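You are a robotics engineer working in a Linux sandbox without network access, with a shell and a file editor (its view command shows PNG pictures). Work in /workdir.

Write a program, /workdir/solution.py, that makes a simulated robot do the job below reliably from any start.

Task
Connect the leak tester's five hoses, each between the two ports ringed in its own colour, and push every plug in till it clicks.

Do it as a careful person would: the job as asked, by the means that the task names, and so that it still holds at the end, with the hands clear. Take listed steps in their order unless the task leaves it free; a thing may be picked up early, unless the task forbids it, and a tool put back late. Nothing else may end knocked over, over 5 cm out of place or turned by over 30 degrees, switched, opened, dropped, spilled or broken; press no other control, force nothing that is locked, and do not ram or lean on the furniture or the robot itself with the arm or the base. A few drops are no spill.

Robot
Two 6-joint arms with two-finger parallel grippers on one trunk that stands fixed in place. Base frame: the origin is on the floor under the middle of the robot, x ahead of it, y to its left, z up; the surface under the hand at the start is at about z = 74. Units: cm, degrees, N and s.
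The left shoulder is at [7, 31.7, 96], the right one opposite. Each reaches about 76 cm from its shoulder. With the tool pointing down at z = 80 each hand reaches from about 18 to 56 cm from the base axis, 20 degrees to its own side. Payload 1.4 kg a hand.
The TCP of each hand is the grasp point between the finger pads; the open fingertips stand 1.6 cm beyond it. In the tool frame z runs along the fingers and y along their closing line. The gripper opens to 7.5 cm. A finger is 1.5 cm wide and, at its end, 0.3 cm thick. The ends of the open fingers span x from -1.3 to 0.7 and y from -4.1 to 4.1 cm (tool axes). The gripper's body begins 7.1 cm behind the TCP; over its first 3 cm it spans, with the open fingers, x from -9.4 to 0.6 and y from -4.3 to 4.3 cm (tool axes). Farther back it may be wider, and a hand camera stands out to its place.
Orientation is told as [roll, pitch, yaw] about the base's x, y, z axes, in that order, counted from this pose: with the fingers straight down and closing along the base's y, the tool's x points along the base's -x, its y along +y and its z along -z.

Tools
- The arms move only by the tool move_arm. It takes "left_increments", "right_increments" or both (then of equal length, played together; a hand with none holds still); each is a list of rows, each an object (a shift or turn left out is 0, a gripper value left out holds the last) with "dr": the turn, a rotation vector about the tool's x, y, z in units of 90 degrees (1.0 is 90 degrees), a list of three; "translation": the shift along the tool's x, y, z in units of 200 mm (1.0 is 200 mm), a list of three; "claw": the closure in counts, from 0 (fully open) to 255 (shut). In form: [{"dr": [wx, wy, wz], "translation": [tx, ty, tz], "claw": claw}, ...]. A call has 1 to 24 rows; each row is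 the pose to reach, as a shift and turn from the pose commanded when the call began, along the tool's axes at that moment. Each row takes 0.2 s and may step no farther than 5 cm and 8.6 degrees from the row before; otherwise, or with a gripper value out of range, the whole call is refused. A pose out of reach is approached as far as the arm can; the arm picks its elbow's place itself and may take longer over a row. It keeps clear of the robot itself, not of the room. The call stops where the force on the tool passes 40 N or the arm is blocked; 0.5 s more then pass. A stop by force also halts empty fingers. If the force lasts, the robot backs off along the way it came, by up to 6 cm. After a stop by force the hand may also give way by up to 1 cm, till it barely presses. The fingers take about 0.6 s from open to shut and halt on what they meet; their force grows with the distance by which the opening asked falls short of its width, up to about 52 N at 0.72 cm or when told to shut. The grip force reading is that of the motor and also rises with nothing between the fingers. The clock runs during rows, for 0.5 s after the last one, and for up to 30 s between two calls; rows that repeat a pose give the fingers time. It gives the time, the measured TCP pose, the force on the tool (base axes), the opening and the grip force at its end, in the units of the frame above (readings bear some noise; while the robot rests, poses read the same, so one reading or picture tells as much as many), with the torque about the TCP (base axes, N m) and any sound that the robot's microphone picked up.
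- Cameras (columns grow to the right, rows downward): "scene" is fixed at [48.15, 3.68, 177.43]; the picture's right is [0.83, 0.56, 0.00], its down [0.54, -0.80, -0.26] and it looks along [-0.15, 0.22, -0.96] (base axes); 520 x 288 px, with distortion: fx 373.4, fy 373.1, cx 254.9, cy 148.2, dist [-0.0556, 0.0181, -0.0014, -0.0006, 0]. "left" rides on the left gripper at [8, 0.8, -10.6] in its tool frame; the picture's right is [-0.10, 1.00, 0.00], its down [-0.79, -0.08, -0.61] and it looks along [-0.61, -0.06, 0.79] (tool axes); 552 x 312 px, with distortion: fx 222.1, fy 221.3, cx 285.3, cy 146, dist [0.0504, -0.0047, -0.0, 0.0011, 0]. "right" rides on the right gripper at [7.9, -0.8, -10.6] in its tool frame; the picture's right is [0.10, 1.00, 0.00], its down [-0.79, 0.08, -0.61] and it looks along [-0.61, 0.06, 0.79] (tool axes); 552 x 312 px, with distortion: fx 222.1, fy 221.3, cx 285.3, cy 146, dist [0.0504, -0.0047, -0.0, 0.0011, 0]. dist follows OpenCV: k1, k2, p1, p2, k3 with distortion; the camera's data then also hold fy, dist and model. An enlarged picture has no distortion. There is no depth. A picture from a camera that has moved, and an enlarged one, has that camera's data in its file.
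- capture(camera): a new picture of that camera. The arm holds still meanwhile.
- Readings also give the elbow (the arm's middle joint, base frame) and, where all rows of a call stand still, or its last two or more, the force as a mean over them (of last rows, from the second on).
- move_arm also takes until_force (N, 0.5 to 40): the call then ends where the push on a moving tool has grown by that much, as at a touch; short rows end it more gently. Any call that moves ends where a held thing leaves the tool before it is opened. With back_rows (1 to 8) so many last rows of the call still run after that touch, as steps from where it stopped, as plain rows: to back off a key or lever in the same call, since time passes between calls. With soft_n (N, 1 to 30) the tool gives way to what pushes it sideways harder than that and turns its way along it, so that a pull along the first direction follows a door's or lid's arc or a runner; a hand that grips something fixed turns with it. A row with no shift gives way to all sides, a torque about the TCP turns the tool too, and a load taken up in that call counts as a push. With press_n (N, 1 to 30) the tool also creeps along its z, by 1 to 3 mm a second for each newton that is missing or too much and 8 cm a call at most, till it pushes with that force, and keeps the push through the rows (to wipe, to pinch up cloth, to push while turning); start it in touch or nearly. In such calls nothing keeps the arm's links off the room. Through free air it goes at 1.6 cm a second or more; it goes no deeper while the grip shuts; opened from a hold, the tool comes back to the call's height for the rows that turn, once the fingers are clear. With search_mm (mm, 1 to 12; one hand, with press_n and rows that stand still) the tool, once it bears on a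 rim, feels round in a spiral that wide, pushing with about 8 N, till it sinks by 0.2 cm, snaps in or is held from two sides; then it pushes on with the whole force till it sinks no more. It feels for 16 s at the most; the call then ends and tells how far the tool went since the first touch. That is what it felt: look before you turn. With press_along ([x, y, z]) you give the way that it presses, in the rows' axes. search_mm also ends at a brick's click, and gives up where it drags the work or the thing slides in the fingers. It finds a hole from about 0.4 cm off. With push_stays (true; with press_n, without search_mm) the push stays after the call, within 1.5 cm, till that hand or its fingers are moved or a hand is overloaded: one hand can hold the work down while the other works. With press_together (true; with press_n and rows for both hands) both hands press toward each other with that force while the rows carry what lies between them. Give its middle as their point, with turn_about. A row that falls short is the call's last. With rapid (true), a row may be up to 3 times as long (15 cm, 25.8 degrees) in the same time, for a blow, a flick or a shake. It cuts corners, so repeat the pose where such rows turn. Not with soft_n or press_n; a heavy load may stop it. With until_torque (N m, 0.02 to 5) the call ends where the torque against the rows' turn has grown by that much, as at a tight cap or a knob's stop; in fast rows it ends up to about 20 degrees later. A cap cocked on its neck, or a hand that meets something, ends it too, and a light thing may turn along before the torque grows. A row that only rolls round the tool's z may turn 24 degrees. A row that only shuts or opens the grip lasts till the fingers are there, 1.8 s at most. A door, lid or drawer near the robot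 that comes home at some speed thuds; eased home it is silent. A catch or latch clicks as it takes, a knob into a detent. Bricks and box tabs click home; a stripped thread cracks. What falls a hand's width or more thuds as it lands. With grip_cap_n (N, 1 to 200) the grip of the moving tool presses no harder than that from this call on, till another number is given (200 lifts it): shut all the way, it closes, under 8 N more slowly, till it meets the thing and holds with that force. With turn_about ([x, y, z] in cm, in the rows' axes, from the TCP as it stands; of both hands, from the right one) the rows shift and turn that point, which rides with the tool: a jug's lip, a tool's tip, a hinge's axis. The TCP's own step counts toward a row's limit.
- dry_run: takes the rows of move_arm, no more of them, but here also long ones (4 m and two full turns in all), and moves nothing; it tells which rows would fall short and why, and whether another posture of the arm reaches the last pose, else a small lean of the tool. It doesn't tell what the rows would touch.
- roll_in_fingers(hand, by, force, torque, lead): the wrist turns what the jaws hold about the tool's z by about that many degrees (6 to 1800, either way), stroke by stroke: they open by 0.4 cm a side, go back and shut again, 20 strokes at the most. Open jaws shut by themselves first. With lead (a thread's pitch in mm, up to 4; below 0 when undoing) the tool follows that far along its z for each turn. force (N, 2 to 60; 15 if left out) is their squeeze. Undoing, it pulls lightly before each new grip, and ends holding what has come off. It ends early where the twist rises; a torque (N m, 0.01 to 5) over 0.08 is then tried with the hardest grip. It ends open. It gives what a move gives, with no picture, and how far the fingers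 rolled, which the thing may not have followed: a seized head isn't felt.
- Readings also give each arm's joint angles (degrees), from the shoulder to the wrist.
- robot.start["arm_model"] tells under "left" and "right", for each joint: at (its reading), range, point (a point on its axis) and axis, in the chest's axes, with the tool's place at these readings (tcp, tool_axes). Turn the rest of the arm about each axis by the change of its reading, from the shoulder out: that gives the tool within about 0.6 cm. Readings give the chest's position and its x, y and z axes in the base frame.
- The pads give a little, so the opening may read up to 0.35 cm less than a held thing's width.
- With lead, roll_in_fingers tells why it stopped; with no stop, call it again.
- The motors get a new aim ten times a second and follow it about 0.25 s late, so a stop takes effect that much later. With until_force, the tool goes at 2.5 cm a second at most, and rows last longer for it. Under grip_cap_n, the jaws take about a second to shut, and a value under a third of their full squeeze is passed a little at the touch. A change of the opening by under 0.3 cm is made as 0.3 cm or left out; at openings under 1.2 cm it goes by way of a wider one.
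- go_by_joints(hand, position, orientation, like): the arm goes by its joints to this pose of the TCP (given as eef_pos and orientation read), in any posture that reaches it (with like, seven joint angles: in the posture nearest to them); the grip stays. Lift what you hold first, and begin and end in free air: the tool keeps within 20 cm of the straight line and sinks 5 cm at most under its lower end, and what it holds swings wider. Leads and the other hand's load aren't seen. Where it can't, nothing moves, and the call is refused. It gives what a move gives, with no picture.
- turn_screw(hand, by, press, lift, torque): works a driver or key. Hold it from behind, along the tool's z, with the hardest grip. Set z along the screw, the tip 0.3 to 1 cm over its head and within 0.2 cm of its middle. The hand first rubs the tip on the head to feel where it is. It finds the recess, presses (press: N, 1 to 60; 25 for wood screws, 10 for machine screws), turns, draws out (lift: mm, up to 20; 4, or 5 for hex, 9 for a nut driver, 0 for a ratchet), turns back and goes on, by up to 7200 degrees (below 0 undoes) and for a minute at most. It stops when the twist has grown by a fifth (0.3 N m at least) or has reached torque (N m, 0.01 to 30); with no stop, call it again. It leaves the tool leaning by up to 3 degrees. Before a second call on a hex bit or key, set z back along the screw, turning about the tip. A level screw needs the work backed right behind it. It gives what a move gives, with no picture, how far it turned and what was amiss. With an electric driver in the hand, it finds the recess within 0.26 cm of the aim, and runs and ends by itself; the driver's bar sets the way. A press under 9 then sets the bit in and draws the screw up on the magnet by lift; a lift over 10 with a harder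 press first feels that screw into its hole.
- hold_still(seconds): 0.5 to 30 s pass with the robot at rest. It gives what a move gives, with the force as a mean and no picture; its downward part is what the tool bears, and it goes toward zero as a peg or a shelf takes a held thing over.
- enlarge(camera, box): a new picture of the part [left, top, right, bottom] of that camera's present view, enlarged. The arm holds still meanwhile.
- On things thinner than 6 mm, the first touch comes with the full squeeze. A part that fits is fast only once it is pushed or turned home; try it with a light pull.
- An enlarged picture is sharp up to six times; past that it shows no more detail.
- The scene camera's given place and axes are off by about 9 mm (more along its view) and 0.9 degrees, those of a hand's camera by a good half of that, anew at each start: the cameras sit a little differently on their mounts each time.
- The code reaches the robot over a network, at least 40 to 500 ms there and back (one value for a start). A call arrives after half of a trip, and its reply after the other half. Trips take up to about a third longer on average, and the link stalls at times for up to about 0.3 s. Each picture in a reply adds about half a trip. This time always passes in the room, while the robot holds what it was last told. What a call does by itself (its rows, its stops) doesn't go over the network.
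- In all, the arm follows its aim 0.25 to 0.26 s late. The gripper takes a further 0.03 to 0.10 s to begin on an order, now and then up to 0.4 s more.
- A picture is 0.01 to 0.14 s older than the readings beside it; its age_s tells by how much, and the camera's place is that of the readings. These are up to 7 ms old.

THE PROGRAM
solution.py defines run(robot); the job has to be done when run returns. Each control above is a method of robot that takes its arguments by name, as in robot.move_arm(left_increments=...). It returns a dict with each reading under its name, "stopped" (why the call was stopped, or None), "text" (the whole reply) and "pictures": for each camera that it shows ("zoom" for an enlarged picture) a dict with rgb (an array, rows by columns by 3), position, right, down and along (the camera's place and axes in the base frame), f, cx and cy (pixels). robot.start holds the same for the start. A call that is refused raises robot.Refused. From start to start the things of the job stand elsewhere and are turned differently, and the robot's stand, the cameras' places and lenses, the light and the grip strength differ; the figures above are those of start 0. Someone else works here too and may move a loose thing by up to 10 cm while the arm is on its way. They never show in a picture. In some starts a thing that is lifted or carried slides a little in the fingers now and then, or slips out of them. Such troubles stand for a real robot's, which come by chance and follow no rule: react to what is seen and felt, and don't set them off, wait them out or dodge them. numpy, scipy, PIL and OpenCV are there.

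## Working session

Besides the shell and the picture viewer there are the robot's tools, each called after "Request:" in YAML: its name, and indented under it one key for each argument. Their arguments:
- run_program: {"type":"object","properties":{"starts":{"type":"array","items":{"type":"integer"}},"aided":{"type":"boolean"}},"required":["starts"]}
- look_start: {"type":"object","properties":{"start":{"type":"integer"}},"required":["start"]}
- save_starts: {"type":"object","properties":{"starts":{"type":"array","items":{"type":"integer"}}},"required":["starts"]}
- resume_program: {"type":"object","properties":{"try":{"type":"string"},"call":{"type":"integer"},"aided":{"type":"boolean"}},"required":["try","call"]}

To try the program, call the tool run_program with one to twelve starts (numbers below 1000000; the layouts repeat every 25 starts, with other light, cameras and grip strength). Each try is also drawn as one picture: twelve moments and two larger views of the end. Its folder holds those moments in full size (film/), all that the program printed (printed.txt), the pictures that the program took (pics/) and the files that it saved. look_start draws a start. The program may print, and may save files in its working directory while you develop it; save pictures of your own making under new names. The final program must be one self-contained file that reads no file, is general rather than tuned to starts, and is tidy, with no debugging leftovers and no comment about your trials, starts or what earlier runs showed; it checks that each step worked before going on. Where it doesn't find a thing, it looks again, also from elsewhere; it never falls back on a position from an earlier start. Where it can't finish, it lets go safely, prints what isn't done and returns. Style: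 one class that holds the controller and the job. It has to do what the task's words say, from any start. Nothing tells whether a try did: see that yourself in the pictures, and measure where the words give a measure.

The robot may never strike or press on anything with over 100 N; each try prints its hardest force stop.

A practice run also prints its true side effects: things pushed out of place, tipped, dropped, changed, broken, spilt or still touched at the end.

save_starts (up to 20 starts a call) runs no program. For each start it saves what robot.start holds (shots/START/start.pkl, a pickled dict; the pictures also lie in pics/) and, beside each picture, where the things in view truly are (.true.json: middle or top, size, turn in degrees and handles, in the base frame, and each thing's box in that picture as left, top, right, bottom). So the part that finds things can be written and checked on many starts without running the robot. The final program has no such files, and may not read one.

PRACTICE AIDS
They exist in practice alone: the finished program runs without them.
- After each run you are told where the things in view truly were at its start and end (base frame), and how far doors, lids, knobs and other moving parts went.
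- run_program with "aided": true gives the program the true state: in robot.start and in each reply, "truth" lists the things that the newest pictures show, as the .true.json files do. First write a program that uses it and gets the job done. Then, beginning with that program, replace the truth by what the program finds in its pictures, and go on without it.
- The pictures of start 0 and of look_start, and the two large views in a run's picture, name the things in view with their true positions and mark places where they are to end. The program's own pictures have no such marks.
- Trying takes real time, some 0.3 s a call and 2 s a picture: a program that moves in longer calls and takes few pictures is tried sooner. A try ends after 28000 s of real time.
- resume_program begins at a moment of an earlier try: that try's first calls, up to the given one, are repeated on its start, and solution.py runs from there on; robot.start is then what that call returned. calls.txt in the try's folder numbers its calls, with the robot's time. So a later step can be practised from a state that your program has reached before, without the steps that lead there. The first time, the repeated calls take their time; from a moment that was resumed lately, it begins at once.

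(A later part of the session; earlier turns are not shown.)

```bash
cd /workdir; cat dev/see.py; cat tmp/sub.py
```

```text
# ---------------------------------------------------------------- pictures

def project(view, points):
    local = (points - view.origin) @ view.axes
    return view.centre + view.f * local[..., :2] / np.maximum(local[..., 2:], .1)


def rays(view, pixels):
    local = (np.asarray(pixels, float) - view.centre) / view.f
    return np.concatenate([local, np.ones_like(local[..., :1])], -1) @ view.axes.T


def on_plane(view, pixels, height):
    way = rays(view, pixels)
    return view.origin + way * (height - view.origin[2]) / np.minimum(way[..., 2:], -.05)


def sample(image, pixels):
    flat = np.asarray(pixels, np.float32).reshape(-1, pixels.shape[-2], 2)
    values = cv2.remap(image, flat, None, cv2.INTER_LINEAR, borderMode=cv2.BORDER_REPLICATE)
    return values.reshape(pixels.shape[:-1] + image.shape[2:])


def in_frame(view, pixels, margin=2):
    return ((pixels > margin) & (pixels < np.array(view.rgb.shape[1::-1]) - 1 - margin)).all(-1)


def tint(rgb, colour):
    """How strongly each pixel shows a colour; white is told by brightness."""
    r, g, b = np.moveaxis(rgb, -1, 0)
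    if colour == 'white':
        return np.minimum(np.minimum(r, g), b) / 255
    excess = {'red': r - np.maximum(g, b), 'yellow': np.minimum(r, g) - b, 'green': g - np.maximum(r, b), 'blue': b - r}
    return excess[colour] / (r + g + b + 30)


def name_colour(rgb):
    hue, saturation, _ = cv2.cvtColor(np.float32([[rgb]]) / 255, cv2.COLOR_RGB2HSV)[0, 0]
    if saturation < .22:
        return 'white'
    return 'red' if hue < 22 or hue > 330 else 'yellow' if hue < 75 else 'green' if hue < 180 else 'blue'


def find_edges(image, pixels, normals, reach):
    """Offset along each normal to the sharpest step, and that step's slope per pixel.

    In a grey image only steps that fall along the normal count.
    """
    steps = np.arange(-np.ceil(reach) - 1, np.ceil(reach) + 1.1, .5)
    profiles = sample(image, pixels[:, None] + normals[:, None] * steps[:, None])
    slope = 2 * ndimage.gaussian_filter1d(profiles, 1.6, axis=1, order=1, mode='nearest')
    slope = np.linalg.norm(slope, axis=2) if slope.ndim == 3 else np.maximum(-slope, 0)
    best = 1 + np.argmax((slope * np.exp(-.5 * (steps / reach) ** 2))[:, 1:-1], 1)
    before, peak, after = (slope[np.arange(len(best)), best + k] for k in (-1, 0, 1))
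    shift = np.clip((after - before) / np.maximum(4 * peak - 2 * (before + after), 1e-6), -1, 1)
    return steps[best] + shift / 2, peak


def spot_rings(rgb):
    """Colour and ellipse of each ring that shows whole."""
    smooth = cv2.GaussianBlur(rgb, (0, 0), .7)
    levels = dict(red=(.13, .08), yellow=(.13, .09, .18), green=(.06, .035), blue=(.13, .08, .18), white=(.55, .45, .65, .35, .75))
    rings = []
    for colour in COLOURS:
        strength = tint(smooth, colour)
        for least in levels[colour]:
            contours, tree = cv2.findContours(np.uint8(strength > least), cv2.RETR_CCOMP, cv2.CHAIN_APPROX_NONE)
            for k, contour in enumerate(contours):
                if tree[0, k, 3] >= 0 or tree[0, k, 2] < 0 or len(contour) < 16:
                    continue
                area = cv2.contourArea(contour)
                middle, (a, b), angle = cv2.fitEllipse(contour)
                if area < 40 or min(a, b) < .3 * max(a, b) or abs(4 * area / (np.pi * a * b) - 1) > .06:
                    continue
                hole = max(cv2.contourArea(contours[j]) for j in np.flatnonzero(tree[0, :, 3] == k))
                if not .08 < hole / area < .45 or any(norm(np.subtract(middle, other[0])) < 4 for _, other in rings):
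                    continue
                inside = cv2.drawContours(np.zeros(strength.shape, np.uint8), [contour], 0, 1, -1) > 0
                if name_colour(np.median(smooth[inside & (strength > least)], 0)) == colour:
                    rings.append((colour, (middle, (a, b), angle)))
    return rings


def ring_middle(view, pixels):
    """Middle of the level ring whose rim shows at these pixels, and the share of them that fit."""
    way = rays(view, pixels)
    flat = way[:, :2] / -way[:, 2:]
    weight = np.ones(len(flat))
    for _ in range(8):
        fit = np.linalg.lstsq(np.c_[2 * flat, np.ones(len(flat))] * weight[:, None], (flat ** 2).sum(1) * weight, rcond=None)[0]
        radius = np.sqrt(max(fit[2] + fit[:2] @ fit[:2], 1e-9))
        miss = np.abs(np.linalg.norm(flat - fit[:2], axis=1) / radius - 1)
        weight = 1 / (1 + (miss / max(2 * np.median(miss), .005)) ** 2)
    return view.origin + RING_RADIUS / radius * np.r_[fit[:2], -1], np.mean(miss < .04)


def find_rings(view):
    """Colour and middle of each whole ring in a view."""
    found = []
    around = np.linspace(0, 2 * np.pi, 40, endpoint=False)
    for colour, (middle, (a, b), angle) in spot_rings(view.rgb):
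        spokes = np.c_[a / 2 * np.cos(around), b / 2 * np.sin(around)] @ turn(UP, angle)[:2, :2].T
        normals = spokes / np.linalg.norm(spokes, axis=1)[:, None]
        offsets, _ = find_edges(view.rgb, middle + spokes, normals, 2)
        rim = middle + spokes + normals * offsets[:, None]
        if rays(view, rim)[:, 2].max() < -.2:
            place, share = ring_middle(view, rim)
            if share > .6:
                found.append((colour, place))
    return found


def circle(middle, radius, count=40):
    return middle + radius * np.array([level(h) for h in np.linspace(0, 360, count, endpoint=False)])


def fit_tester(rings):
    """Origin, yaw and port colours of the tester, if the rings show enough of it."""
    if len(rings) < 6:
        return None
    places = np.array([place for _, place in rings])
    steps = [b - a for a, b in product(places, places) if abs(b[0] - a[0]) < 3.5 and 5 < b[1] - a[1] < 9]
    if len(steps) < 4:
        return None
    yaw = bearing(np.sum(steps, 0)) - 90
    local = places @ turn(UP, yaw)
    if np.ptp(local[:, 0]) < 5 or np.ptp(local[:, 1]) < 3.5 * PITCH:
        return None
    keys = [(int(x > (local[:, 0].min() + local[:, 0].max()) / 2), round(4 * (y - local[:, 1].min()) / np.ptp(local[:, 1])))
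            for x, y, _ in local]
    model = np.array([PORTS[key] for key in keys]) @ turn(UP, yaw).T
    origin = (places - model).mean(0)
    ports = {(key[0], colour): key for key, (colour, _) in zip(keys, rings)}
    if len(set(ports.values())) < len(rings) or np.abs(places - model - origin)[:, :2].max() > 2.5:
        return None
    return origin, yaw, ports


def fit_ring(view, colour, middle):
    """Middle of a ring near an expected place, from what shows of its rim; None if too little does."""
    scale = view.f / ((middle - view.origin) @ view.axes[:, 2])
    coarse, height = tint(view.rgb, colour), middle[2]
    for image, reach, least in ((coarse, .7, .01), (coarse, .3, .01), (view.rgb, .1, 3)):
        pixels = project(view, circle(middle, RING_RADIUS))
        normals = (np.roll(pixels, 1, 0) - np.roll(pixels, -1, 0))[:, ::-1] * [1, -1]
        normals *= np.sign(((pixels - pixels.mean(0)) * normals).sum()) / np.linalg.norm(normals, axis=1)[:, None]
        offsets, slopes = find_edges(image, pixels, normals, reach * scale)
        rim = (pixels + normals * offsets[:, None])[(slopes > least) & in_frame(view, pixels)]
        if len(rim) < 16:
            return None

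        def misses(x):
            return np.r_[np.linalg.norm(on_plane(view, rim, x[2]) - x, axis=1) - RING_RADIUS, (x[2] - height) * (.5 + 10 * (reach > .1))]

        fit = least_squares(misses, middle, loss='cauchy', f_scale=reach / 4)
        middle = fit.x
    return middle if np.sum(np.abs(fit.fun) < .06) > 20 and abs(middle[2] - height) < .6 else None
def sub(f, old, new):
    p='/workdir/dev/'+f; s=open(p).read()
    assert s.count(old)==1, (f, s.count(old), old[:60])
    open(p,'w').write(s.replace(old,new))
def func(f, name, new):
    """replace a whole def (method or function) by new text"""
    import re
    p='/workdir/dev/'+f; L=open(p).read().split('\n')
    i=[k for k,l in enumerate(L) if re.match(r'(    )?def %s\('%name,l)]; assert len(i)==1,(name,i); i=i[0]
    ind=len(L[i])-len(L[i].lstrip()); j=i+1
    while j<len(L) and (not L[j].strip() or len(L[j])-len(L[j].lstrip())>ind): j+=1
    while not L[j-1].strip(): j-=1
    L[i:j]=new.strip('\n').split('\n'); open(p,'w').write('\n'.join(L))
```

```bash
cd /workdir/dev; wc -l *.py; cat core.py
```

```text
  349 core.py
   43 dbg.py
  128 geo.py
  613 job.py
   19 load.py
   15 m.py
   16 p.py
   62 parts.py
  259 plug.py
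   34 s.py
  159 see.py
    8 v.py
   27 x1.py
   51 x2.py
   18 x3.py
   13 x4.py
    8 x5.py
 1822 total


class HoseJob:
    """Drives one arm, sees through its camera and does the job."""

    def __init__(self, robot):
        self.robot = robot
        self.reply = robot.start
        self.side = None
        self.tester = None
        self.ports = {}
        self.table = NOMINAL_TABLE
        self.gains = np.ones(3, np.float32)
        self.seated = set()
        self.heard = set()
        self.held, self.trust = None, 0
        self.loose = []
        self.tried = []
        self.setbacks = 0
        self.expected = None

    # ------------------------------------------------------------- the arm

    def use_arm(self, side):
        self.side = side
        self.arm = make_arm(self.robot.start['arm_model'][side], np.array(self.robot.start['chest position']))
        self.offsets, self.mount = np.zeros(6), np.zeros(6)
        self.sag, self.travel_sense = np.zeros(6), np.zeros(6)
        self.claw = 0
        picture = self.robot.start['pictures'][side]
        self.lens = self.in_tool_axes(picture, self.robot.start)
        self.take_reply(self.reply)
        self.reset_command()

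    def read_pose(self, reply):
        angles = reply[self.side + '_orientation']
        return np.array(reply[self.side + '_eef_pos']), Rotation.from_euler('xyz', angles, degrees=True).as_matrix() @ TOOL_DOWN

    def take_reply(self, reply):
        """Keeps a reply's readings: q as read, p and R as they truly are."""
        self.reply = reply
        self.q = inverse(self.arm, *self.read_pose(reply))
        self.p, self.R = forward(self.arm, self.q + self.offsets)[:2]
        self.opening = reply[self.side + '_opening']
        self.heard.update(word for line in reply.get('text', '').splitlines() if line.startswith('heard')
                          for word in ('snap', 'pop') if word in line)

    def reset_command(self):
        """Makes the commanded pose known again: the arm is sent to where it is."""
        self.command = self.read_pose(self.reply)
        self.sag = np.zeros(6)
        try:
            self.take_reply(self.robot.go_by_joints(
                hand=self.side, position=list(self.reply[self.side + '_eef_pos']),
                orientation=list(self.reply[self.side + '_orientation']), like=list(self.reply[self.side + '_joint angles'])))
        except self.robot.Refused as error:  #dbg
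            say('reset refused', error)  #dbg
        except self.robot.Refused:
            pass

    def joints_for(self, p, R):
        return inverse(self.arm, p, R) - self.offsets

    def path(self, start, goal):
        """Joint readings at short steps to a goal: on a straight line where the joints allow it."""
        first, last = forward(self.arm, start)[0], forward(self.arm, goal)[0]
        shares = np.linspace(0, 1, int(max(norm(last - first) / 2, np.abs(goal - start).max() / 5)) + 2)[1:]
        by_joints = [start + (goal - start) * share for share in shares]
        straight = [inverse(self.arm, first + (last - first) * share, forward(self.arm, q)[1]) for share, q in zip(shares, by_joints)]
        least = min(joint_margin(self.arm, start), joint_margin(self.arm, goal), 3) - .5
        return straight if all(joint_margin(self.arm, q) > least for q in straight) else by_joints

    def drive(self, *goals, step=4., **options):
        """Commands joint readings one after the other and eases to a halt; a stop is an error."""
        path = [inverse(self.arm, *self.command)]
        for goal in goals:
            path += self.path(path[-1], np.clip(goal, *(self.arm.limits + [.5, -.5]).T))
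        poses = [forward(self.arm, q)[:2] for q in path]
        spans = [max(norm(b[0] - a[0]) / step, norm(to_vector(a[1].T @ b[1])) / min(7.5, 2 + 2 * step), np.abs(q - before).max() / 8, 1e-6)
                 for a, b, before, q in zip(poses, poses[1:], path, path[1:])]
        along = np.r_[0, np.cumsum(spans)]
        to_go = np.cumsum(np.r_[0, .2, .45, .7, np.ones(int(along[-1]))])
        stations = along[-1] - to_go[to_go < along[-1]][::-1]
        poses = [forward(self.arm, q)[:2] for q in np.transpose([np.interp(stations, along, joint) for joint in np.transpose(path)])]
        while poses:
            batch, poses = poses[:24], poses[24:]
            p, R = self.command
            rows = [dict(dr=list(to_vector(R.T @ b) / 90), translation=list(R.T @ (a - p) / 20), claw=self.claw) for a, b in batch]
            self.command = batch[-1]
            self.move(rows, **options)

    def move(self, rows, **options):
        self.take_reply(self.robot.move_arm(**{self.side + '_increments': rows}, **options))
        self.trace('move')  #dbg
        reason = self.reply['stopped']
        if reason:
            self.reset_command()
            raise RuntimeError(f'the arm stopped: {reason}')

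    def pause(self, seconds=.5):
        self.take_reply(self.robot.hold_still(seconds=seconds))

    def give_way(self, q, force, point):
        """How far the soft joints give when the tool presses with a force at a point."""
        _, _, axes, points = forward(self.arm, q + self.offsets)
        return np.degrees(np.cross(axes, (point - points) / 100) @ force / JOINT_STIFFNESS)

    def go(self, p, R, via=(), step=4., push=None, **options):
        """One move to a true pose, with the joints' friction, sag and give allowed for.

        push is a force to press with and its point.
        """
        if norm(p - self.p) > 6:
            self.sag = np.zeros(6)
        goal = self.joints_for(p, R)
        stops = [self.joints_for(*pose) for pose in via]
        error = goal - (stops[-1] if stops else self.q)
        self.travel_sense = np.where(np.abs(error) > .12, np.sign(error), .8 * self.travel_sense)
        lead = self.sag + (0 if push is None else self.give_way(goal, *push))
        self.drive(*[q + lead for q in stops], goal + lead + self.travel_sense * JOINT_FRICTION, step=step, **options)
        say('  . err', self.robot.n, push is not None, *np.r_[goal - self.q, self.travel_sense, self.sag, self.q].round(2))  #dbg
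        return goal - self.q

    def settle(self, p, R, tolerance=.15, tries=5, point=PAD, via=(), step=4.):
        """Moves through free air until a point of the tool is where it should be; gives up if it is held back."""
        def miss():
            return self.p + self.R @ point - p - R @ point

        before = np.zeros(3)
        for _ in range(tries):
            error = self.go(p, R, via, step)
            via = ()
            if norm(miss()) > 1.5:
                self.pause()
                error = self.joints_for(p, R) - self.q
            if norm(miss()) < tolerance:
                return True
            if norm(miss()) > 2.5:
                self.reset_command()
            elif norm(miss()) > .4 and norm(miss() - before) < .15 * norm(before):
                say('held back', miss())  #dbg
                break
            else:
                self.sag = self.sag + .55 * error * min(.8 / norm(miss()), 1) * (np.abs(error) > .12)
            before = miss()
        if norm(miss()) > .5:
            self.sag = np.zeros(6)
        return False

    def set_grip(self, opening, force=200):
        self.claw = claw_for(opening)
        self.move([dict(claw=self.claw)], grip_cap_n=force)

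    # ------------------------------------------------------------ the room

    def on_tester(self, local):
        origin, yaw = self.tester
        return origin + np.asarray(local, float) @ turn(UP, yaw).T

    def tester_local(self, points):
        origin, yaw = self.tester
        return (points - origin) @ turn(UP, yaw)

    def port(self, key):
        return self.on_tester(PORTS[key])

    def open_ports(self, colour):
        return [self.ports[row, colour] for row in (BLOCKS, MANIFOLD) if self.ports[row, colour] not in self.seated]

    def begun(self):
        """Colours of the hoses that have one end seated."""
        return [colour for colour in COLOURS if self.seated and len(self.open_ports(colour)) == 1]

    def lane(self, colour):
        return PORTS[self.ports[BLOCKS, colour]][1]

    def clearance(self, points, margin=.3, hoses=False):
        """Height of each point over the table, the shelf, the tester, its seated plugs and, if asked, their arches."""
        floor = np.maximum(self.table, tops(SHELF_BOX, points, 1.5))
        if self.tester:
            boxes = [(x - .7, x + .7, y - .7, y + .7, z + 4) for x, y, z in (PORTS[key] for key in self.seated)]
            if hoses and self.seated:
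                lanes = [PORTS[key][1] for key in self.seated]
                boxes.append((-1, 8.5, min(lanes), max(lanes), ARCH_TOP))
                boxes += [(7.5, 26, self.lane(colour) - 2, self.lane(colour) + 2, ARCH_TOP) for colour in self.begun()]
            floor = np.maximum(floor, self.tester[0][2] + tops(np.array(list(TESTER_BOXES) + boxes), self.tester_local(points), margin))
        return points[:, 2] - floor

    def reachable(self, p, R, margin=3.):
        """Whether the joints allow a pose, with the camera clear of the arm's own base."""
        return (joint_margin(self.arm, self.joints_for(p, R)) > margin
                and norm((p + R @ self.lens.origin - self.arm.points[0])[:2]) > BASE_ROOM)

    def outward(self, p):
        """Heading from the arm's base to a point."""
        return bearing(p - self.arm.points[0])

    def raised(self, p, R, height):
        """The nearest pose within reach that has the pads at a height or above."""
        pad = p + R @ PAD
        away = level(self.outward(pad))
        for drop, back, lean in sorted(product((0, 3, 6, 10), (0, 3, 6, 10, 15), (0, 10, 20, 30)), key=lambda c: c[0] * 3 + c[1] + c[2] / 4):
            axes = turn(cross(away, UP), lean) @ R
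            place = pad + UP * max(height - drop - pad[2], 0) - away * back - axes @ PAD
            if self.reachable(place, axes):
                return place, axes
        return p, R

    def travel(self, p, R, height=None, step=4., tolerance=2.5):
        """Goes up, across and down to a pose; over standing hoses it goes higher."""
        if height is None:
            height = self.table + 11
            if self.begun() or (self.seated and min(self.tester_local(np.array([self.p, p]))[:, 0]) < 18):
                height = self.table + 23
        via = [self.raised(self.p, self.R, height), self.raised(p, R, height)]
        return self.settle(p, R, tolerance, 4, via=via, step=step)

    # ---------------------------------------------------------- the camera

    def in_tool_axes(self, picture, reply):
        p, R = self.read_pose(reply)
        return SimpleNamespace(rgb=picture['rgb'].astype(np.float32), f=picture['f'], centre=np.array([picture['cx'], picture['cy']]),
                               origin=R.T @ (picture['position'] - p),
                               axes=R.T @ orthonormal([picture['right'], picture['down'], picture['along']]))

    def placed(self, shot, p, R, mount=None):
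        """The view of a picture that was taken with the tool at a true pose."""
        mount = self.mount if mount is None else mount
        return SimpleNamespace(rgb=shot.rgb, f=shot.f, centre=shot.centre, shot=shot,
                               origin=p + R @ (shot.origin + mount[:3]), axes=R @ from_vector(mount[3:]) @ shot.axes)

    def look(self, target=None, width=None):
        """A picture without distortion, taken at rest: all of the view, or so many cm of it around a point."""
        size = np.array(self.lens.rgb.shape[1::-1])
        half, middle = size / 2, size / 2
        if target is not None:
            view = self.placed(self.lens, self.p, self.R)
            depth = (target - view.origin) @ view.axes[:, 2]
            half = half * np.clip(view.f * width / depth / size[0], 1 / 6, 1)
            middle = np.clip(project(view, target), half, size - half)
        box = [int(round(v)) for v in np.r_[middle - half, middle + half]]
        for _ in range(4):
            picture = self.robot.enlarge(camera=self.side, box=box)
            self.seen(picture)  #dbg
            shot = self.in_tool_axes(picture['pictures']['zoom'], self.reply)
            if norm(shot.origin - self.lens.origin) < .4 and norm(to_vector(shot.axes @ self.lens.axes.T)) < .3:
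                break
            say('  . drift', shot.origin - self.lens.origin, to_vector(shot.axes @ self.lens.axes.T))  #dbg
            self.pause()
        shot.origin, shot.axes, shot.rgb = self.lens.origin, self.lens.axes, shot.rgb * self.gains
        return self.placed(shot, self.p, self.R)

    def balance(self, view):
        """Sets the white balance by a view that shows mostly the table."""
        white = np.median(view.rgb.reshape(-1, 3), 0) / self.gains * WHITE_OVER_TABLE
        gains = np.float32(white.min() / white)
        view.rgb, self.gains = view.rgb * gains / self.gains, gains

    def viewpoint(self, target, wishes, room=3.):
        """The first wished pose (heading, tilt, roll, distance) that can show a point above the fingers."""
        for heading, tilt, roll, distance in wishes:
            R = attitude(heading, tilt, roll)
            p = target - R @ (self.lens.origin + distance * SIGHT)
            points = p + hand_points(self.opening) @ R.T
            if self.reachable(p, R) and self.clearance(points, 2, True).min() > room:
                return p, R
        return None

    # ---------------------------------------------------------- the tester

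    def rest_pose(self, swung=50):
        """High up, to the arm's own side."""
        heading = swung * np.sign(self.arm.points[0][1])
        R = attitude(heading + 180, -10)
        return np.r_[self.arm.points[0][:2] + 24 * level(heading)[:2], self.table + 30], R

    def search_tester(self, swung):
        """Looks for the tester with this arm's camera, and turns towards any rings on its side."""
        base = self.arm.points[0]
        heading = swung * np.sign(base[1])
        pose = np.r_[base[:2] + 20 * level(heading)[:2], self.table + 23], attitude(heading + 180, 10)
        for shift, tilts in ((0, (10, 20, 30)), (-3, (20, 30, 10)), (2, (0, 10, 20)), (0, ())):
            self.travel(*pose)
            rings = [ring for ring in find_rings(self.look()) if abs(ring[1][2] - self.table - PORT_HEIGHT) < 5]
            found = fit_tester(rings)
            say('search', self.side, swung, len(rings), found and found[:2])  #dbg
            if found:
                self.tester, self.ports = found[:2], found[2]
                return True
            if len(rings) < 2 or np.mean([place[1] for _, place in rings]) / base[1] < .3:
                break
            middle = np.mean([place for _, place in rings], 0) + [shift, 0, 0]
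            pose = self.viewpoint(middle, [(180, t, 0, d) for d in (29, 26, 23, 20) for t in tilts], 9) or pose
        return False

    def find_tester(self):
        """Picks the arm that has the tester in front of it and parks the other."""
        for side in ('left', 'right'):
            self.use_arm(side)
            self.travel(*self.rest_pose(), height=self.table + 28)
        for swung, side in product((0, -25, 25), ('left', 'right')):
            self.use_arm(side)
            if self.search_tester(swung):
                return
            self.travel(*self.rest_pose(), height=self.table + 28)
        raise RuntimeError('the tester was not found')

    def match_rings(self, rings, within):
        """Pairs seen rings with ports, by colour and by the shift that suits most of them."""
        pairs = [(self.ports[row, colour], place) for colour, place in rings for row in (MANIFOLD, BLOCKS)
                 if (row, colour) in self.ports and abs(place[2] - self.tester[0][2]) < 4]
        shifts = [(place - self.on_tester(PORTS[key]))[:2] for key, place in pairs]
        groups = [[pair for pair, other in zip(pairs, shifts) if norm(other - shift) < 2.5] for shift in shifts if norm(shift) < within]
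        return max(groups, key=len, default=[])

    def calibrate(self):
        """Finds the joints' offsets, the camera's true seat and the tester's pose from views of the rings."""
        sightings = []
        wishes = [(180, 15, 0), (180, 35, 0), (150, 20, 22), (110, 20, 0), (110, 0, -20), (150, 5, -20), (180, 0, 0),
                  (210, 5, 20), (250, 0, 20), (250, 20, 0), (210, 20, -22)]
        for heading, tilt, roll in wishes:
            pose = self.viewpoint(self.on_tester([3.75, 0, 0]), [(heading, tilt + more, roll, d) for more in (0, 10, -10) for d in (25, 21)])
            if pose:
                self.settle(*pose, 2.5, 1, via=[self.raised(*pose, self.table + 14)])
                view = self.look()
                pairs = self.match_rings(find_rings(view), 6)
                say('calib', heading, tilt, roll, len(pairs))  #dbg
                if len(pairs) >= 3:
                    sightings.append((self.q, view.shot, [PORTS[key] for key, _ in pairs], project(view, np.array([p for _, p in pairs]))))
        if len(sightings) < 4:
            raise RuntimeError('too few views of the rings to calibrate the arm')
        origin = np.r_[self.tester[0][:2], self.table + PORT_HEIGHT]
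        spread = np.array([.01, .6, .6, 2, 2, 2] + [.45, .25, .8] + [.5] * 3 + [9, 9, .3, 9])

        def misses(x):
            values, found = x * spread, [x]
            for q, shot, ports, pixels in sightings:
                view = self.placed(shot, *forward(self.arm, q + values[:6])[:2], values[6:12])
                places = origin + values[12:15] + np.array(ports) @ turn(UP, self.tester[1] + values[15]).T
                found.append((project(view, places) - pixels).ravel() / (.008 * shot.f))
            return np.concatenate(found)

        fit = least_squares(misses, np.zeros(16), loss='soft_l1', f_scale=2)
        values = fit.x * spread
        self.offsets, self.mount = values[:6], values[6:12]
        self.tester = origin + values[12:15], self.tester[1] + values[15]
        self.table = self.tester[0][2] - PORT_HEIGHT
        self.p, self.R = forward(self.arm, self.q + self.offsets)[:2]
        say('calibrated', values[:12], self.tester, 'rms', np.std(fit.fun[16:]))  #dbg
```

```bash
cd /workdir/dev; sed -n 1,330p job.py
```

```text
    def port_views(self):
        """Views of the ports, one after the other."""
        middle = self.on_tester([3.75, 0, 0])
        for heading, roll in ((180, 0), (150, 15), (210, -15), (110, 0), (250, 0)):
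            pose = self.viewpoint(middle, [(heading, t, roll, d) for d in (27, 31, 35, 39) for t in (20, 10, 0, -10)], 2)
            if pose:
                self.travel(*pose)
                view = self.look(middle, 50)
                self.keep('tester', view)  #dbg
                yield view

    def check_tester(self):
        """Follows the tester if it has moved, and notes the colours of its ports."""
        for view in self.port_views():
            rings = find_rings(view)
            pairs = self.match_rings(rings, 13)
            if len(pairs) >= min(2, len(PORTS) - len(self.seated) - 1):
                self.follow([(key, on_plane(view, project(view, place), self.port(key)[2])) for key, place in pairs], .4)
                self.name_ports(view, rings)
                if len(self.ports) == len(PORTS):
                    return
        if len(self.ports) < len(PORTS):
            raise RuntimeError('the ports are not in sight')

    def name_ports(self, view, rings):
        """Notes the colour of each port that has none yet, from as much of its ring as shows."""
        for key, colour in product(PORTS, COLOURS):
            if key in self.ports.values() or (key[0], colour) in self.ports:
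                continue
            pixels = project(view, circle(self.port(key), .75 * RING_RADIUS))
            whole = any(name == colour and norm((place - self.port(key))[:2]) < 2 for name, place in rings)
            if whole or (colour != 'white' and np.mean(sample(likeness(view, colour), pixels) * in_frame(view, pixels) > .5) > .3):
                self.ports[key[0], colour] = key
        for row in (MANIFOLD, BLOCKS):
            colours = [colour for colour in COLOURS if (row, colour) not in self.ports]
            if len(colours) == 1:
                self.ports[row, colours[0]] = next(key for key in PORTS if key[0] == row and key not in self.ports.values())

    def follow(self, seen, least):
        """Moves the tester's known pose to suit ports seen elsewhere, if they are off by more than the least."""
        if max((norm(place - self.port(key)) for key, place in seen), default=0) < least:
            return
        origin, yaw = self.tester

        def misses(x):
            gaps = [(origin + turn(UP, yaw + x[2]) @ PORTS[key] - place)[:2] + x[:2] for key, place in seen]
            return np.r_[np.ravel(gaps) / .1, x[2] / 3]

        x = least_squares(misses, np.zeros(3)).x
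        say('follow', x, len(seen))  #dbg
        self.tester = origin + np.r_[x[:2], 0], yaw + x[2]

    def shortfall(self):
        """How far each end of the manifold has to move out for the hand to pass the robot's shelf."""
        ports = [self.port((MANIFOLD, k)) for k in range(5)]
        needs = [(SHELF_ROOM - x) * (abs(y) < SHELF_BOX[0, 3] + 4) for x, y, _ in ports]
        return np.array([max(needs[:2]), max(needs[3:])])

    def make_room(self):
        """Slides the tester out by a few cm where the shelf is in the hand's way."""
        if self.shortfall().max() < .4:
            return
        home = self.on_tester(TESTER_MIDDLE)
        self.clear_band(TESTER_BOXES[0, 1] + min(self.shortfall().max(), LONGEST_SLIDE) + 2.6)
        for _ in range(6):
            needs, spare = self.shortfall(), LONGEST_SLIDE - norm(self.on_tester(TESTER_MIDDLE) - home)
            say('room', needs, spare, self.tester)  #dbg
            if needs.max() < .4 or spare < .4:
                return
            self.pull_tester(4 * int(np.argmax(needs)), min(needs.max() + .2, 2 * spare))
            self.check_tester()

    def clear_band(self, edge):
        """Moves the plugs that lie in the tester's way farther out."""
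        plugs = self.scan(self.on_tester([32, 0, -4]), COLOURS, True)
        self.loose = [plug[2] for plug in plugs]
        for colour, _, guess, axis in plugs:
            x, y, _ = self.tester_local(guess)
            plug = x < edge and abs(y + 2) < 23 and self.measure_plug(colour, guess, axis)
            if plug:
                self.fetch(colour, *plug, edge + 2)
                self.loose.append(self.p)
                self.release()

    def pull_tester(self, k, distance):
        """Takes one end of the tester by its block and draws it up and outwards, so that it slides."""
        out = level(self.tester[1])
        R = attitude(self.tester[1] + 180, 28)
        p = self.port((BLOCKS, k)) - 1.2 * UP - R @ PAD
        self.set_grip(5.6)
        self.travel(p - 4 * R[:, 2], R, self.table + 14, tolerance=.3)
        self.settle(p, R, .3, 2, step=1.5)
        self.set_grip(0)
        if self.opening > 3.8:
            start, force, moved = self.p, 18, 0.
            while force < 36 and moved < distance:
                self.go(start + out * min(moved + .6, distance), R, step=3, push=(force * unit(out + UP), p + R @ PAD))
                before, moved = moved, (self.p - start) @ out - .02 * force
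                force += 3 if moved < before + .5 else 0
                say('pull', force, self.p - start)  #dbg
                if self.p[2] > start[2] + 1.5:
                    break
            self.go(start + out * max(moved, 0), R, step=3)
        self.side_view(self.p, 90)  #dbg
        self.set_grip(5.6)
        self.go(self.p - 5 * R[:, 2], R, step=2.5)

    # -------------------------------------------------------- finding a plug

    def scan(self, target, colours, bare=False):
        """Colour, score, sleeve middle and tip direction of the loose plugs around a place on the table."""
        pose = self.viewpoint(target, [(self.outward(target) + 180, t, 0, d) for t in (-5, -15, -25, -35) for d in (38, 44, 50)])
        if not pose:
            return []
        self.travel(*pose)
        view = self.look(target, 54)
        if bare:
            self.balance(view)
        self.keep('survey', view)  #dbg
        return [(colour, score, middle, axis) for colour in colours
                for score, middle, axis in spot_plugs(view, colour, self.table, (0, 20, 40) if colour in self.begun() else (0,))
                if self.in_work_area(middle) and in_frame(view, project(view, middle + np.outer((-4, 3), axis))).all()]

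    def survey(self, colours):
        """Looks over the table until it shows a plug that can be taken; gives the handiest one seen."""
        found, self.loose = [], []
        for k, (x, y) in enumerate(((32, 0), (32, 26), (32, -26), (12, 30), (12, -30), (45, 12), (45, -12))):
            for colour, score, middle, axis in self.scan(self.on_tester([x, y, -4]), colours, k == 0):
                self.loose.append(middle)
                grasp = self.plan_grasp(middle, axis)
                cost = norm((middle - self.arm.points[0])[:2]) / 10 + (grasp.cost if grasp else 20) + 8 * max(1.15 - score, 0)
                cost += 4 * sum(norm(middle - place) < 3 for place in self.tried)
                found.append((cost, colour, middle, axis))
                say('spotted', colour, round(score, 2), self.tester_local(middle), axis, round(cost, 1))  #dbg
            if found and (min(plug[0] for plug in found) < 15 or k >= 2):
                return min(found, key=lambda plug: plug[0])[1:]
        raise RuntimeError(f'no loose plug in sight: {", ".join(colours)}')

    def in_work_area(self, place):
        x, y, _ = self.tester_local(place)
        on_tester = tops(TESTER_BOXES, np.array([[x, y]]), -2)[0] > -PORT_HEIGHT
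        return -5 < x < 52 and abs(y) < 43 and not on_tester

    def is_free(self, place):
        """Whether a place lies outside the tester."""
        local = self.tester_local(place)
        return local[2] > tops(TESTER_BOXES, local[None], 0)[0]

    def side_pose(self, target, axis, side):
        """A pose that shows a plug broadside, from the left, the right or (side 0) between."""
        heading = self.outward(target) + 180
        options = []
        for swung, tilt, roll in product((0, 35, -35, 70, -70, 100, -100), range(-40, 11, 10), (0, 12, -12, 24, -24, 36, -36)):
            sight = attitude(heading + swung, tilt, roll) @ SIGHT
            aside = sight @ level(heading + 90)
            faults = (.38 - side * aside if side else abs(aside) - .15, abs(sight @ axis) - .55, sight[2] + .6)
            cost = abs(swung) / 12 + abs(roll) / 12 + abs(tilt - 10) / 10 + 60 * np.maximum(faults, 0).sum()
            options += [(cost + distance * .7, (heading + swung, tilt, roll, distance)) for distance in (22, 26, 31, 37)]
        return self.viewpoint(target, [wish for _, wish in sorted(options)], 4)

    def measure_plug(self, colour, guess, axis):
        """Sleeve middle and tip direction of a plug near a guess, from views from its two sides."""
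        views = []
        for side in (1, -1, 0):
            pose = self.side_pose(guess, axis, side)
            if not pose:
                continue
            if views and not self.begun():
                self.settle(*pose, 2.5, 2)
            else:
                self.travel(*pose)
            views.append(self.look(guess, 28))
            self.keep('close', views[-1], colour=colour, guess=guess)  #dbg
            plug = match_plug(views, colour, guess, self.table, self.is_free)
            if plug:
                say('measured', colour, self.tester_local(plug[0]), plug[1])  #dbg
                return plug
        return None

    # --------------------------------------------------------- taking a plug

    def plan_grasp(self, middle, axis, rough=False, senses=(1, -1)):
        """The best way to take a plug by its sleeve, with its tip towards the camera (sense 1) or away from it.

        A rough grasp serves only to move it. Where the hose rises towards the camera, the hand is set askew.
        """
        options = []
        for sense, tilt, roll in product(senses, range(-35, 26, 5), range(-55, 56, 5) if rough else range(-25, 26, 5)):
            R = turn(axis, roll) @ attitude(bearing(sense * axis), tilt)
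            angle = lean(axis @ R)
            skew = -20 * np.sign(self.lens.origin[1]) * (-47 < angle < 0)
            if rough:
                cost = abs(roll) / 5 + abs(tilt) / 10
            elif -68 < angle < 81:
                cost = abs(roll) / 4 + (max(angle - 65, 0) / 4 if sense > 0 else 1 + abs(angle + 52) / 8 + abs(skew) / 10)
            else:
                continue
            options.append(SimpleNamespace(cost=cost, R=turn(UP, skew) @ R, sense=sense, opening=GRASP_OPENING + abs(skew) / 40))
        for grasp in sorted(options, key=lambda option: option.cost):
            R = grasp.R
            p = middle - axis * (GRIP_PLACE - SLEEVE_MIDDLE - .35 * (axis[2] < -.3)) - R @ PAD
            grasp.lift = max(self.table - (p + hand_points(2 * SLEEVE_RADIUS) @ R.T)[:, 2].min(), 0)
            grasp.p = p + UP * grasp.lift
            if grasp.lift > (.6 if rough else .27) or not self.reachable(grasp.p, R, 5) or not self.reachable(p - 4 * R[:, 2], R, 0):
                continue
            points = grasp.p + hand_points(grasp.opening) @ R.T
            if (self.clearance(points, .5) > np.minimum(points[:, 2] - self.table, .4) - .01).all():
                return grasp
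        return None

    def pick(self, colour, middle, axis, grasp):
        """Takes a plug, after one more look at it from just above."""
        p, R = grasp.p, grasp.R
        self.tried.append(middle)
        if self.begun():
            self.expected = colour, middle, axis
        self.claw = claw_for(grasp.opening)
        self.travel(p - 4 * R[:, 2], R, tolerance=.8)
        view = self.look(middle, 14)
        self.keep('hover', view, colour=colour, middle=middle, axis=axis)  #dbg
        shifts = np.array([(x, y, 0) for x in np.arange(-1.2, 1.3, .15) for y in np.arange(-1.2, 1.3, .15)])
        scores = score_plugs(view, likeness(view, colour), middle + shifts, np.tile(axis, (len(shifts), 1)))
        shift = shifts[np.argmax(scores)]
        say('hover', scores.max().round(2), shift, 'cost', grasp.cost, 'lift', grasp.lift)  #dbg
        if scores.max() < .6 or np.abs(shift).max() > 1.1:
            raise RuntimeError(f'the {colour} plug has moved')
        if axis[2] > -.3:
            shift = (refine_plug([view], colour, middle + shift, axis, self.table)[0] - middle) * [1, 1, 0]
        else:
            shift = R[:, 1] * (shift @ R[:, 1])
        p = p + shift
        self.settle(p - 1.5 * R[:, 2], R, .25, 3, step=2)
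        if grasp.lift > 0:
            self.go(p - .4 * UP, R, step=1)
        else:
            self.settle(p, R, .25, 3, step=1)
        say('grasp at', (self.p - p) @ R, 'dz', (self.p - p)[2], 'shift', shift)  #dbg
        if (self.p - p) @ R[:, 2] < -.65:
            raise RuntimeError(f'something keeps the hand off the {colour} plug')
        if axis[2] < -.3: self.side_view(middle, 30)  #dbg
        self.close_on(colour, axis, (middle + shift + axis * SLEEVE_MIDDLE - self.p - self.R @ PAD) @ axis)

    def close_on(self, colour, axis, length):
        """Shuts the fingers on a sleeve; on a plug that its hose would shove away, briskly."""
        self.set_grip(0, 200 if axis[2] < -.3 else 10)
        self.side_view(self.p, 30)  #dbg
        if not SLEEVE_GRIP[0] < self.opening < SLEEVE_GRIP[1]:
            raise RuntimeError(f'the {colour} plug was missed')
        self.assume(lean(axis @ self.R), length)
        say('picked', self.opening, self.held[0], round(lean(self.held[1])))  #dbg

    def better_place(self, colour, middle, axis, sense, edge):
        """A free place near a plug, beyond an edge in front of the tester, and a good grasp for it there."""
        others = [place for place in self.loose if norm(place - middle) > 3]
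        options = []
        for x, y, heading in product((edge, edge + 2), range(-30, 31, 3), (-110, -90, -70, 0, 70, 90, 110)):
            place, way = self.on_tester([x, y, SLEEVE_RADIUS - PORT_HEIGHT]), level(self.tester[1] + heading)
            crowding = sum(max(7 - norm(place - other), 0) for other in others)
            taut = max(abs(y - self.lane(colour)) - 10, 0) * (colour in self.begun())
            effort = norm(place - middle) / 4 + abs(swing(UP, axis, way)) / 15 + max(-(place - middle) @ way, 0) / 3 + crowding + taut
            options.append((effort + max(norm((place - self.arm.points[0])[:2]) - 50, 0), place, way))
        trials = [(effort, place, way, self.plan_grasp(place, way, senses=[sense]))
                  for effort, place, way in sorted(options, key=lambda option: option[0])[:24]]
        trials = [trial for trial in trials if trial[3]]
        if not trials:
            raise RuntimeError(f'there is no better place for the {colour} plug')
        return min(trials, key=lambda trial: trial[0] + trial[3].cost)[1:]

    def fetch(self, colour, middle, axis, edge=26.):
        """Takes a plug as best it can, brings it to a better place and there presses it home into a light grip."""
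        rough = self.plan_grasp(middle, axis, True)
        if not rough:
            self.tried += [middle] * 2
            raise RuntimeError(f'the {colour} plug is out of reach')
        place, way, grasp = self.better_place(colour, middle, axis, rough.sense, edge)
        say('fetch', colour, self.tester_local(middle), '->', self.tester_local(place), way, 'cost', rough.cost, grasp.cost)  #dbg
        self.pick(colour, middle, axis, rough)
        self.set_grip(0)
        via = [(self.p - 2 * self.R[:, 2] + UP, self.R), self.raised(grasp.p, grasp.R, self.table + 4)]
        self.settle(grasp.p + 1.6 * UP, grasp.R, .4, 2, via=via, step=2.5)
        self.check_hold()
        self.set_grip(0, 2)
        self.go(grasp.p, grasp.R, step=1, push=(-6 * UP, place))
        say('regrip', self.p - grasp.p)  #dbg
        self.go(self.p, grasp.R)
        self.close_on(colour, way, GRIP_PLACE)

    def check_hold(self):
        if self.opening < SLEEVE_GRIP[0]:
            raise RuntimeError('the plug has left the fingers')

    def release(self, rise=6.):
        self.set_grip(GRASP_OPENING)
        self.held = None
        self.go(*self.raised(self.p, self.R, (self.p + self.R @ PAD)[2] + rise), step=2.5)

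    # ------------------------------------------------------ standing a plug up

    def hang_out(self, lane):
        """Lifts a loose hose until it hangs, and turns it to trail away from the tester."""
        R = attitude(self.tester[1] + 180, -20)
        above = self.raised(self.on_tester([CAP_FACE + 5, lane, 0]), R, self.table + 26)
        self.go(*above, via=[self.raised(self.p, self.R, self.table + 8), self.raised(self.p, self.R, self.table + 24)])
        self.side_view(self.p - UP * 12, 90)  #dbg

    def measure_hold(self, colour):
        """Finds how the plug sits in the fingers, unless it was seen far better before; gives the view."""
        self.check_hold()
        view = self.look(self.p + self.R @ (self.held[0] - .5 * self.held[1]), 18)
        tool = self.placed(view.shot, np.zeros(3), np.eye(3))
        self.keep('held', view, colour=colour, held=self.held, tool=(tool.origin, tool.axes))  #dbg
        merit, tip, axis = fit_held(tool, colour, lean(self.held[1]))
        self.trust = max(self.trust - .15, 0)
        if merit > max(self.trust, 1.3):
            self.held, self.trust = (tip, axis), merit
        return view

    def assume(self, angle, length=None):
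        """Takes the plug to sit at a lean, until it is seen."""
        if length is None:
            length = np.clip((self.held[0] - PAD) @ self.held[1], 2, 3.6)
        axis = turn((0, 1, 0), angle) @ UP
        self.held, self.trust = (PAD + length * axis, axis), 0

    def pivot(self, face, heading, sense):
        """Turns the plug in a light grip: its tip rests on a face while the hand swings up to it, then tilts.

        The face is a cap on the camera's side (sense 1), where the fingertips end the stroke,
        or a chamber's flank on the other side (sense -1).
```

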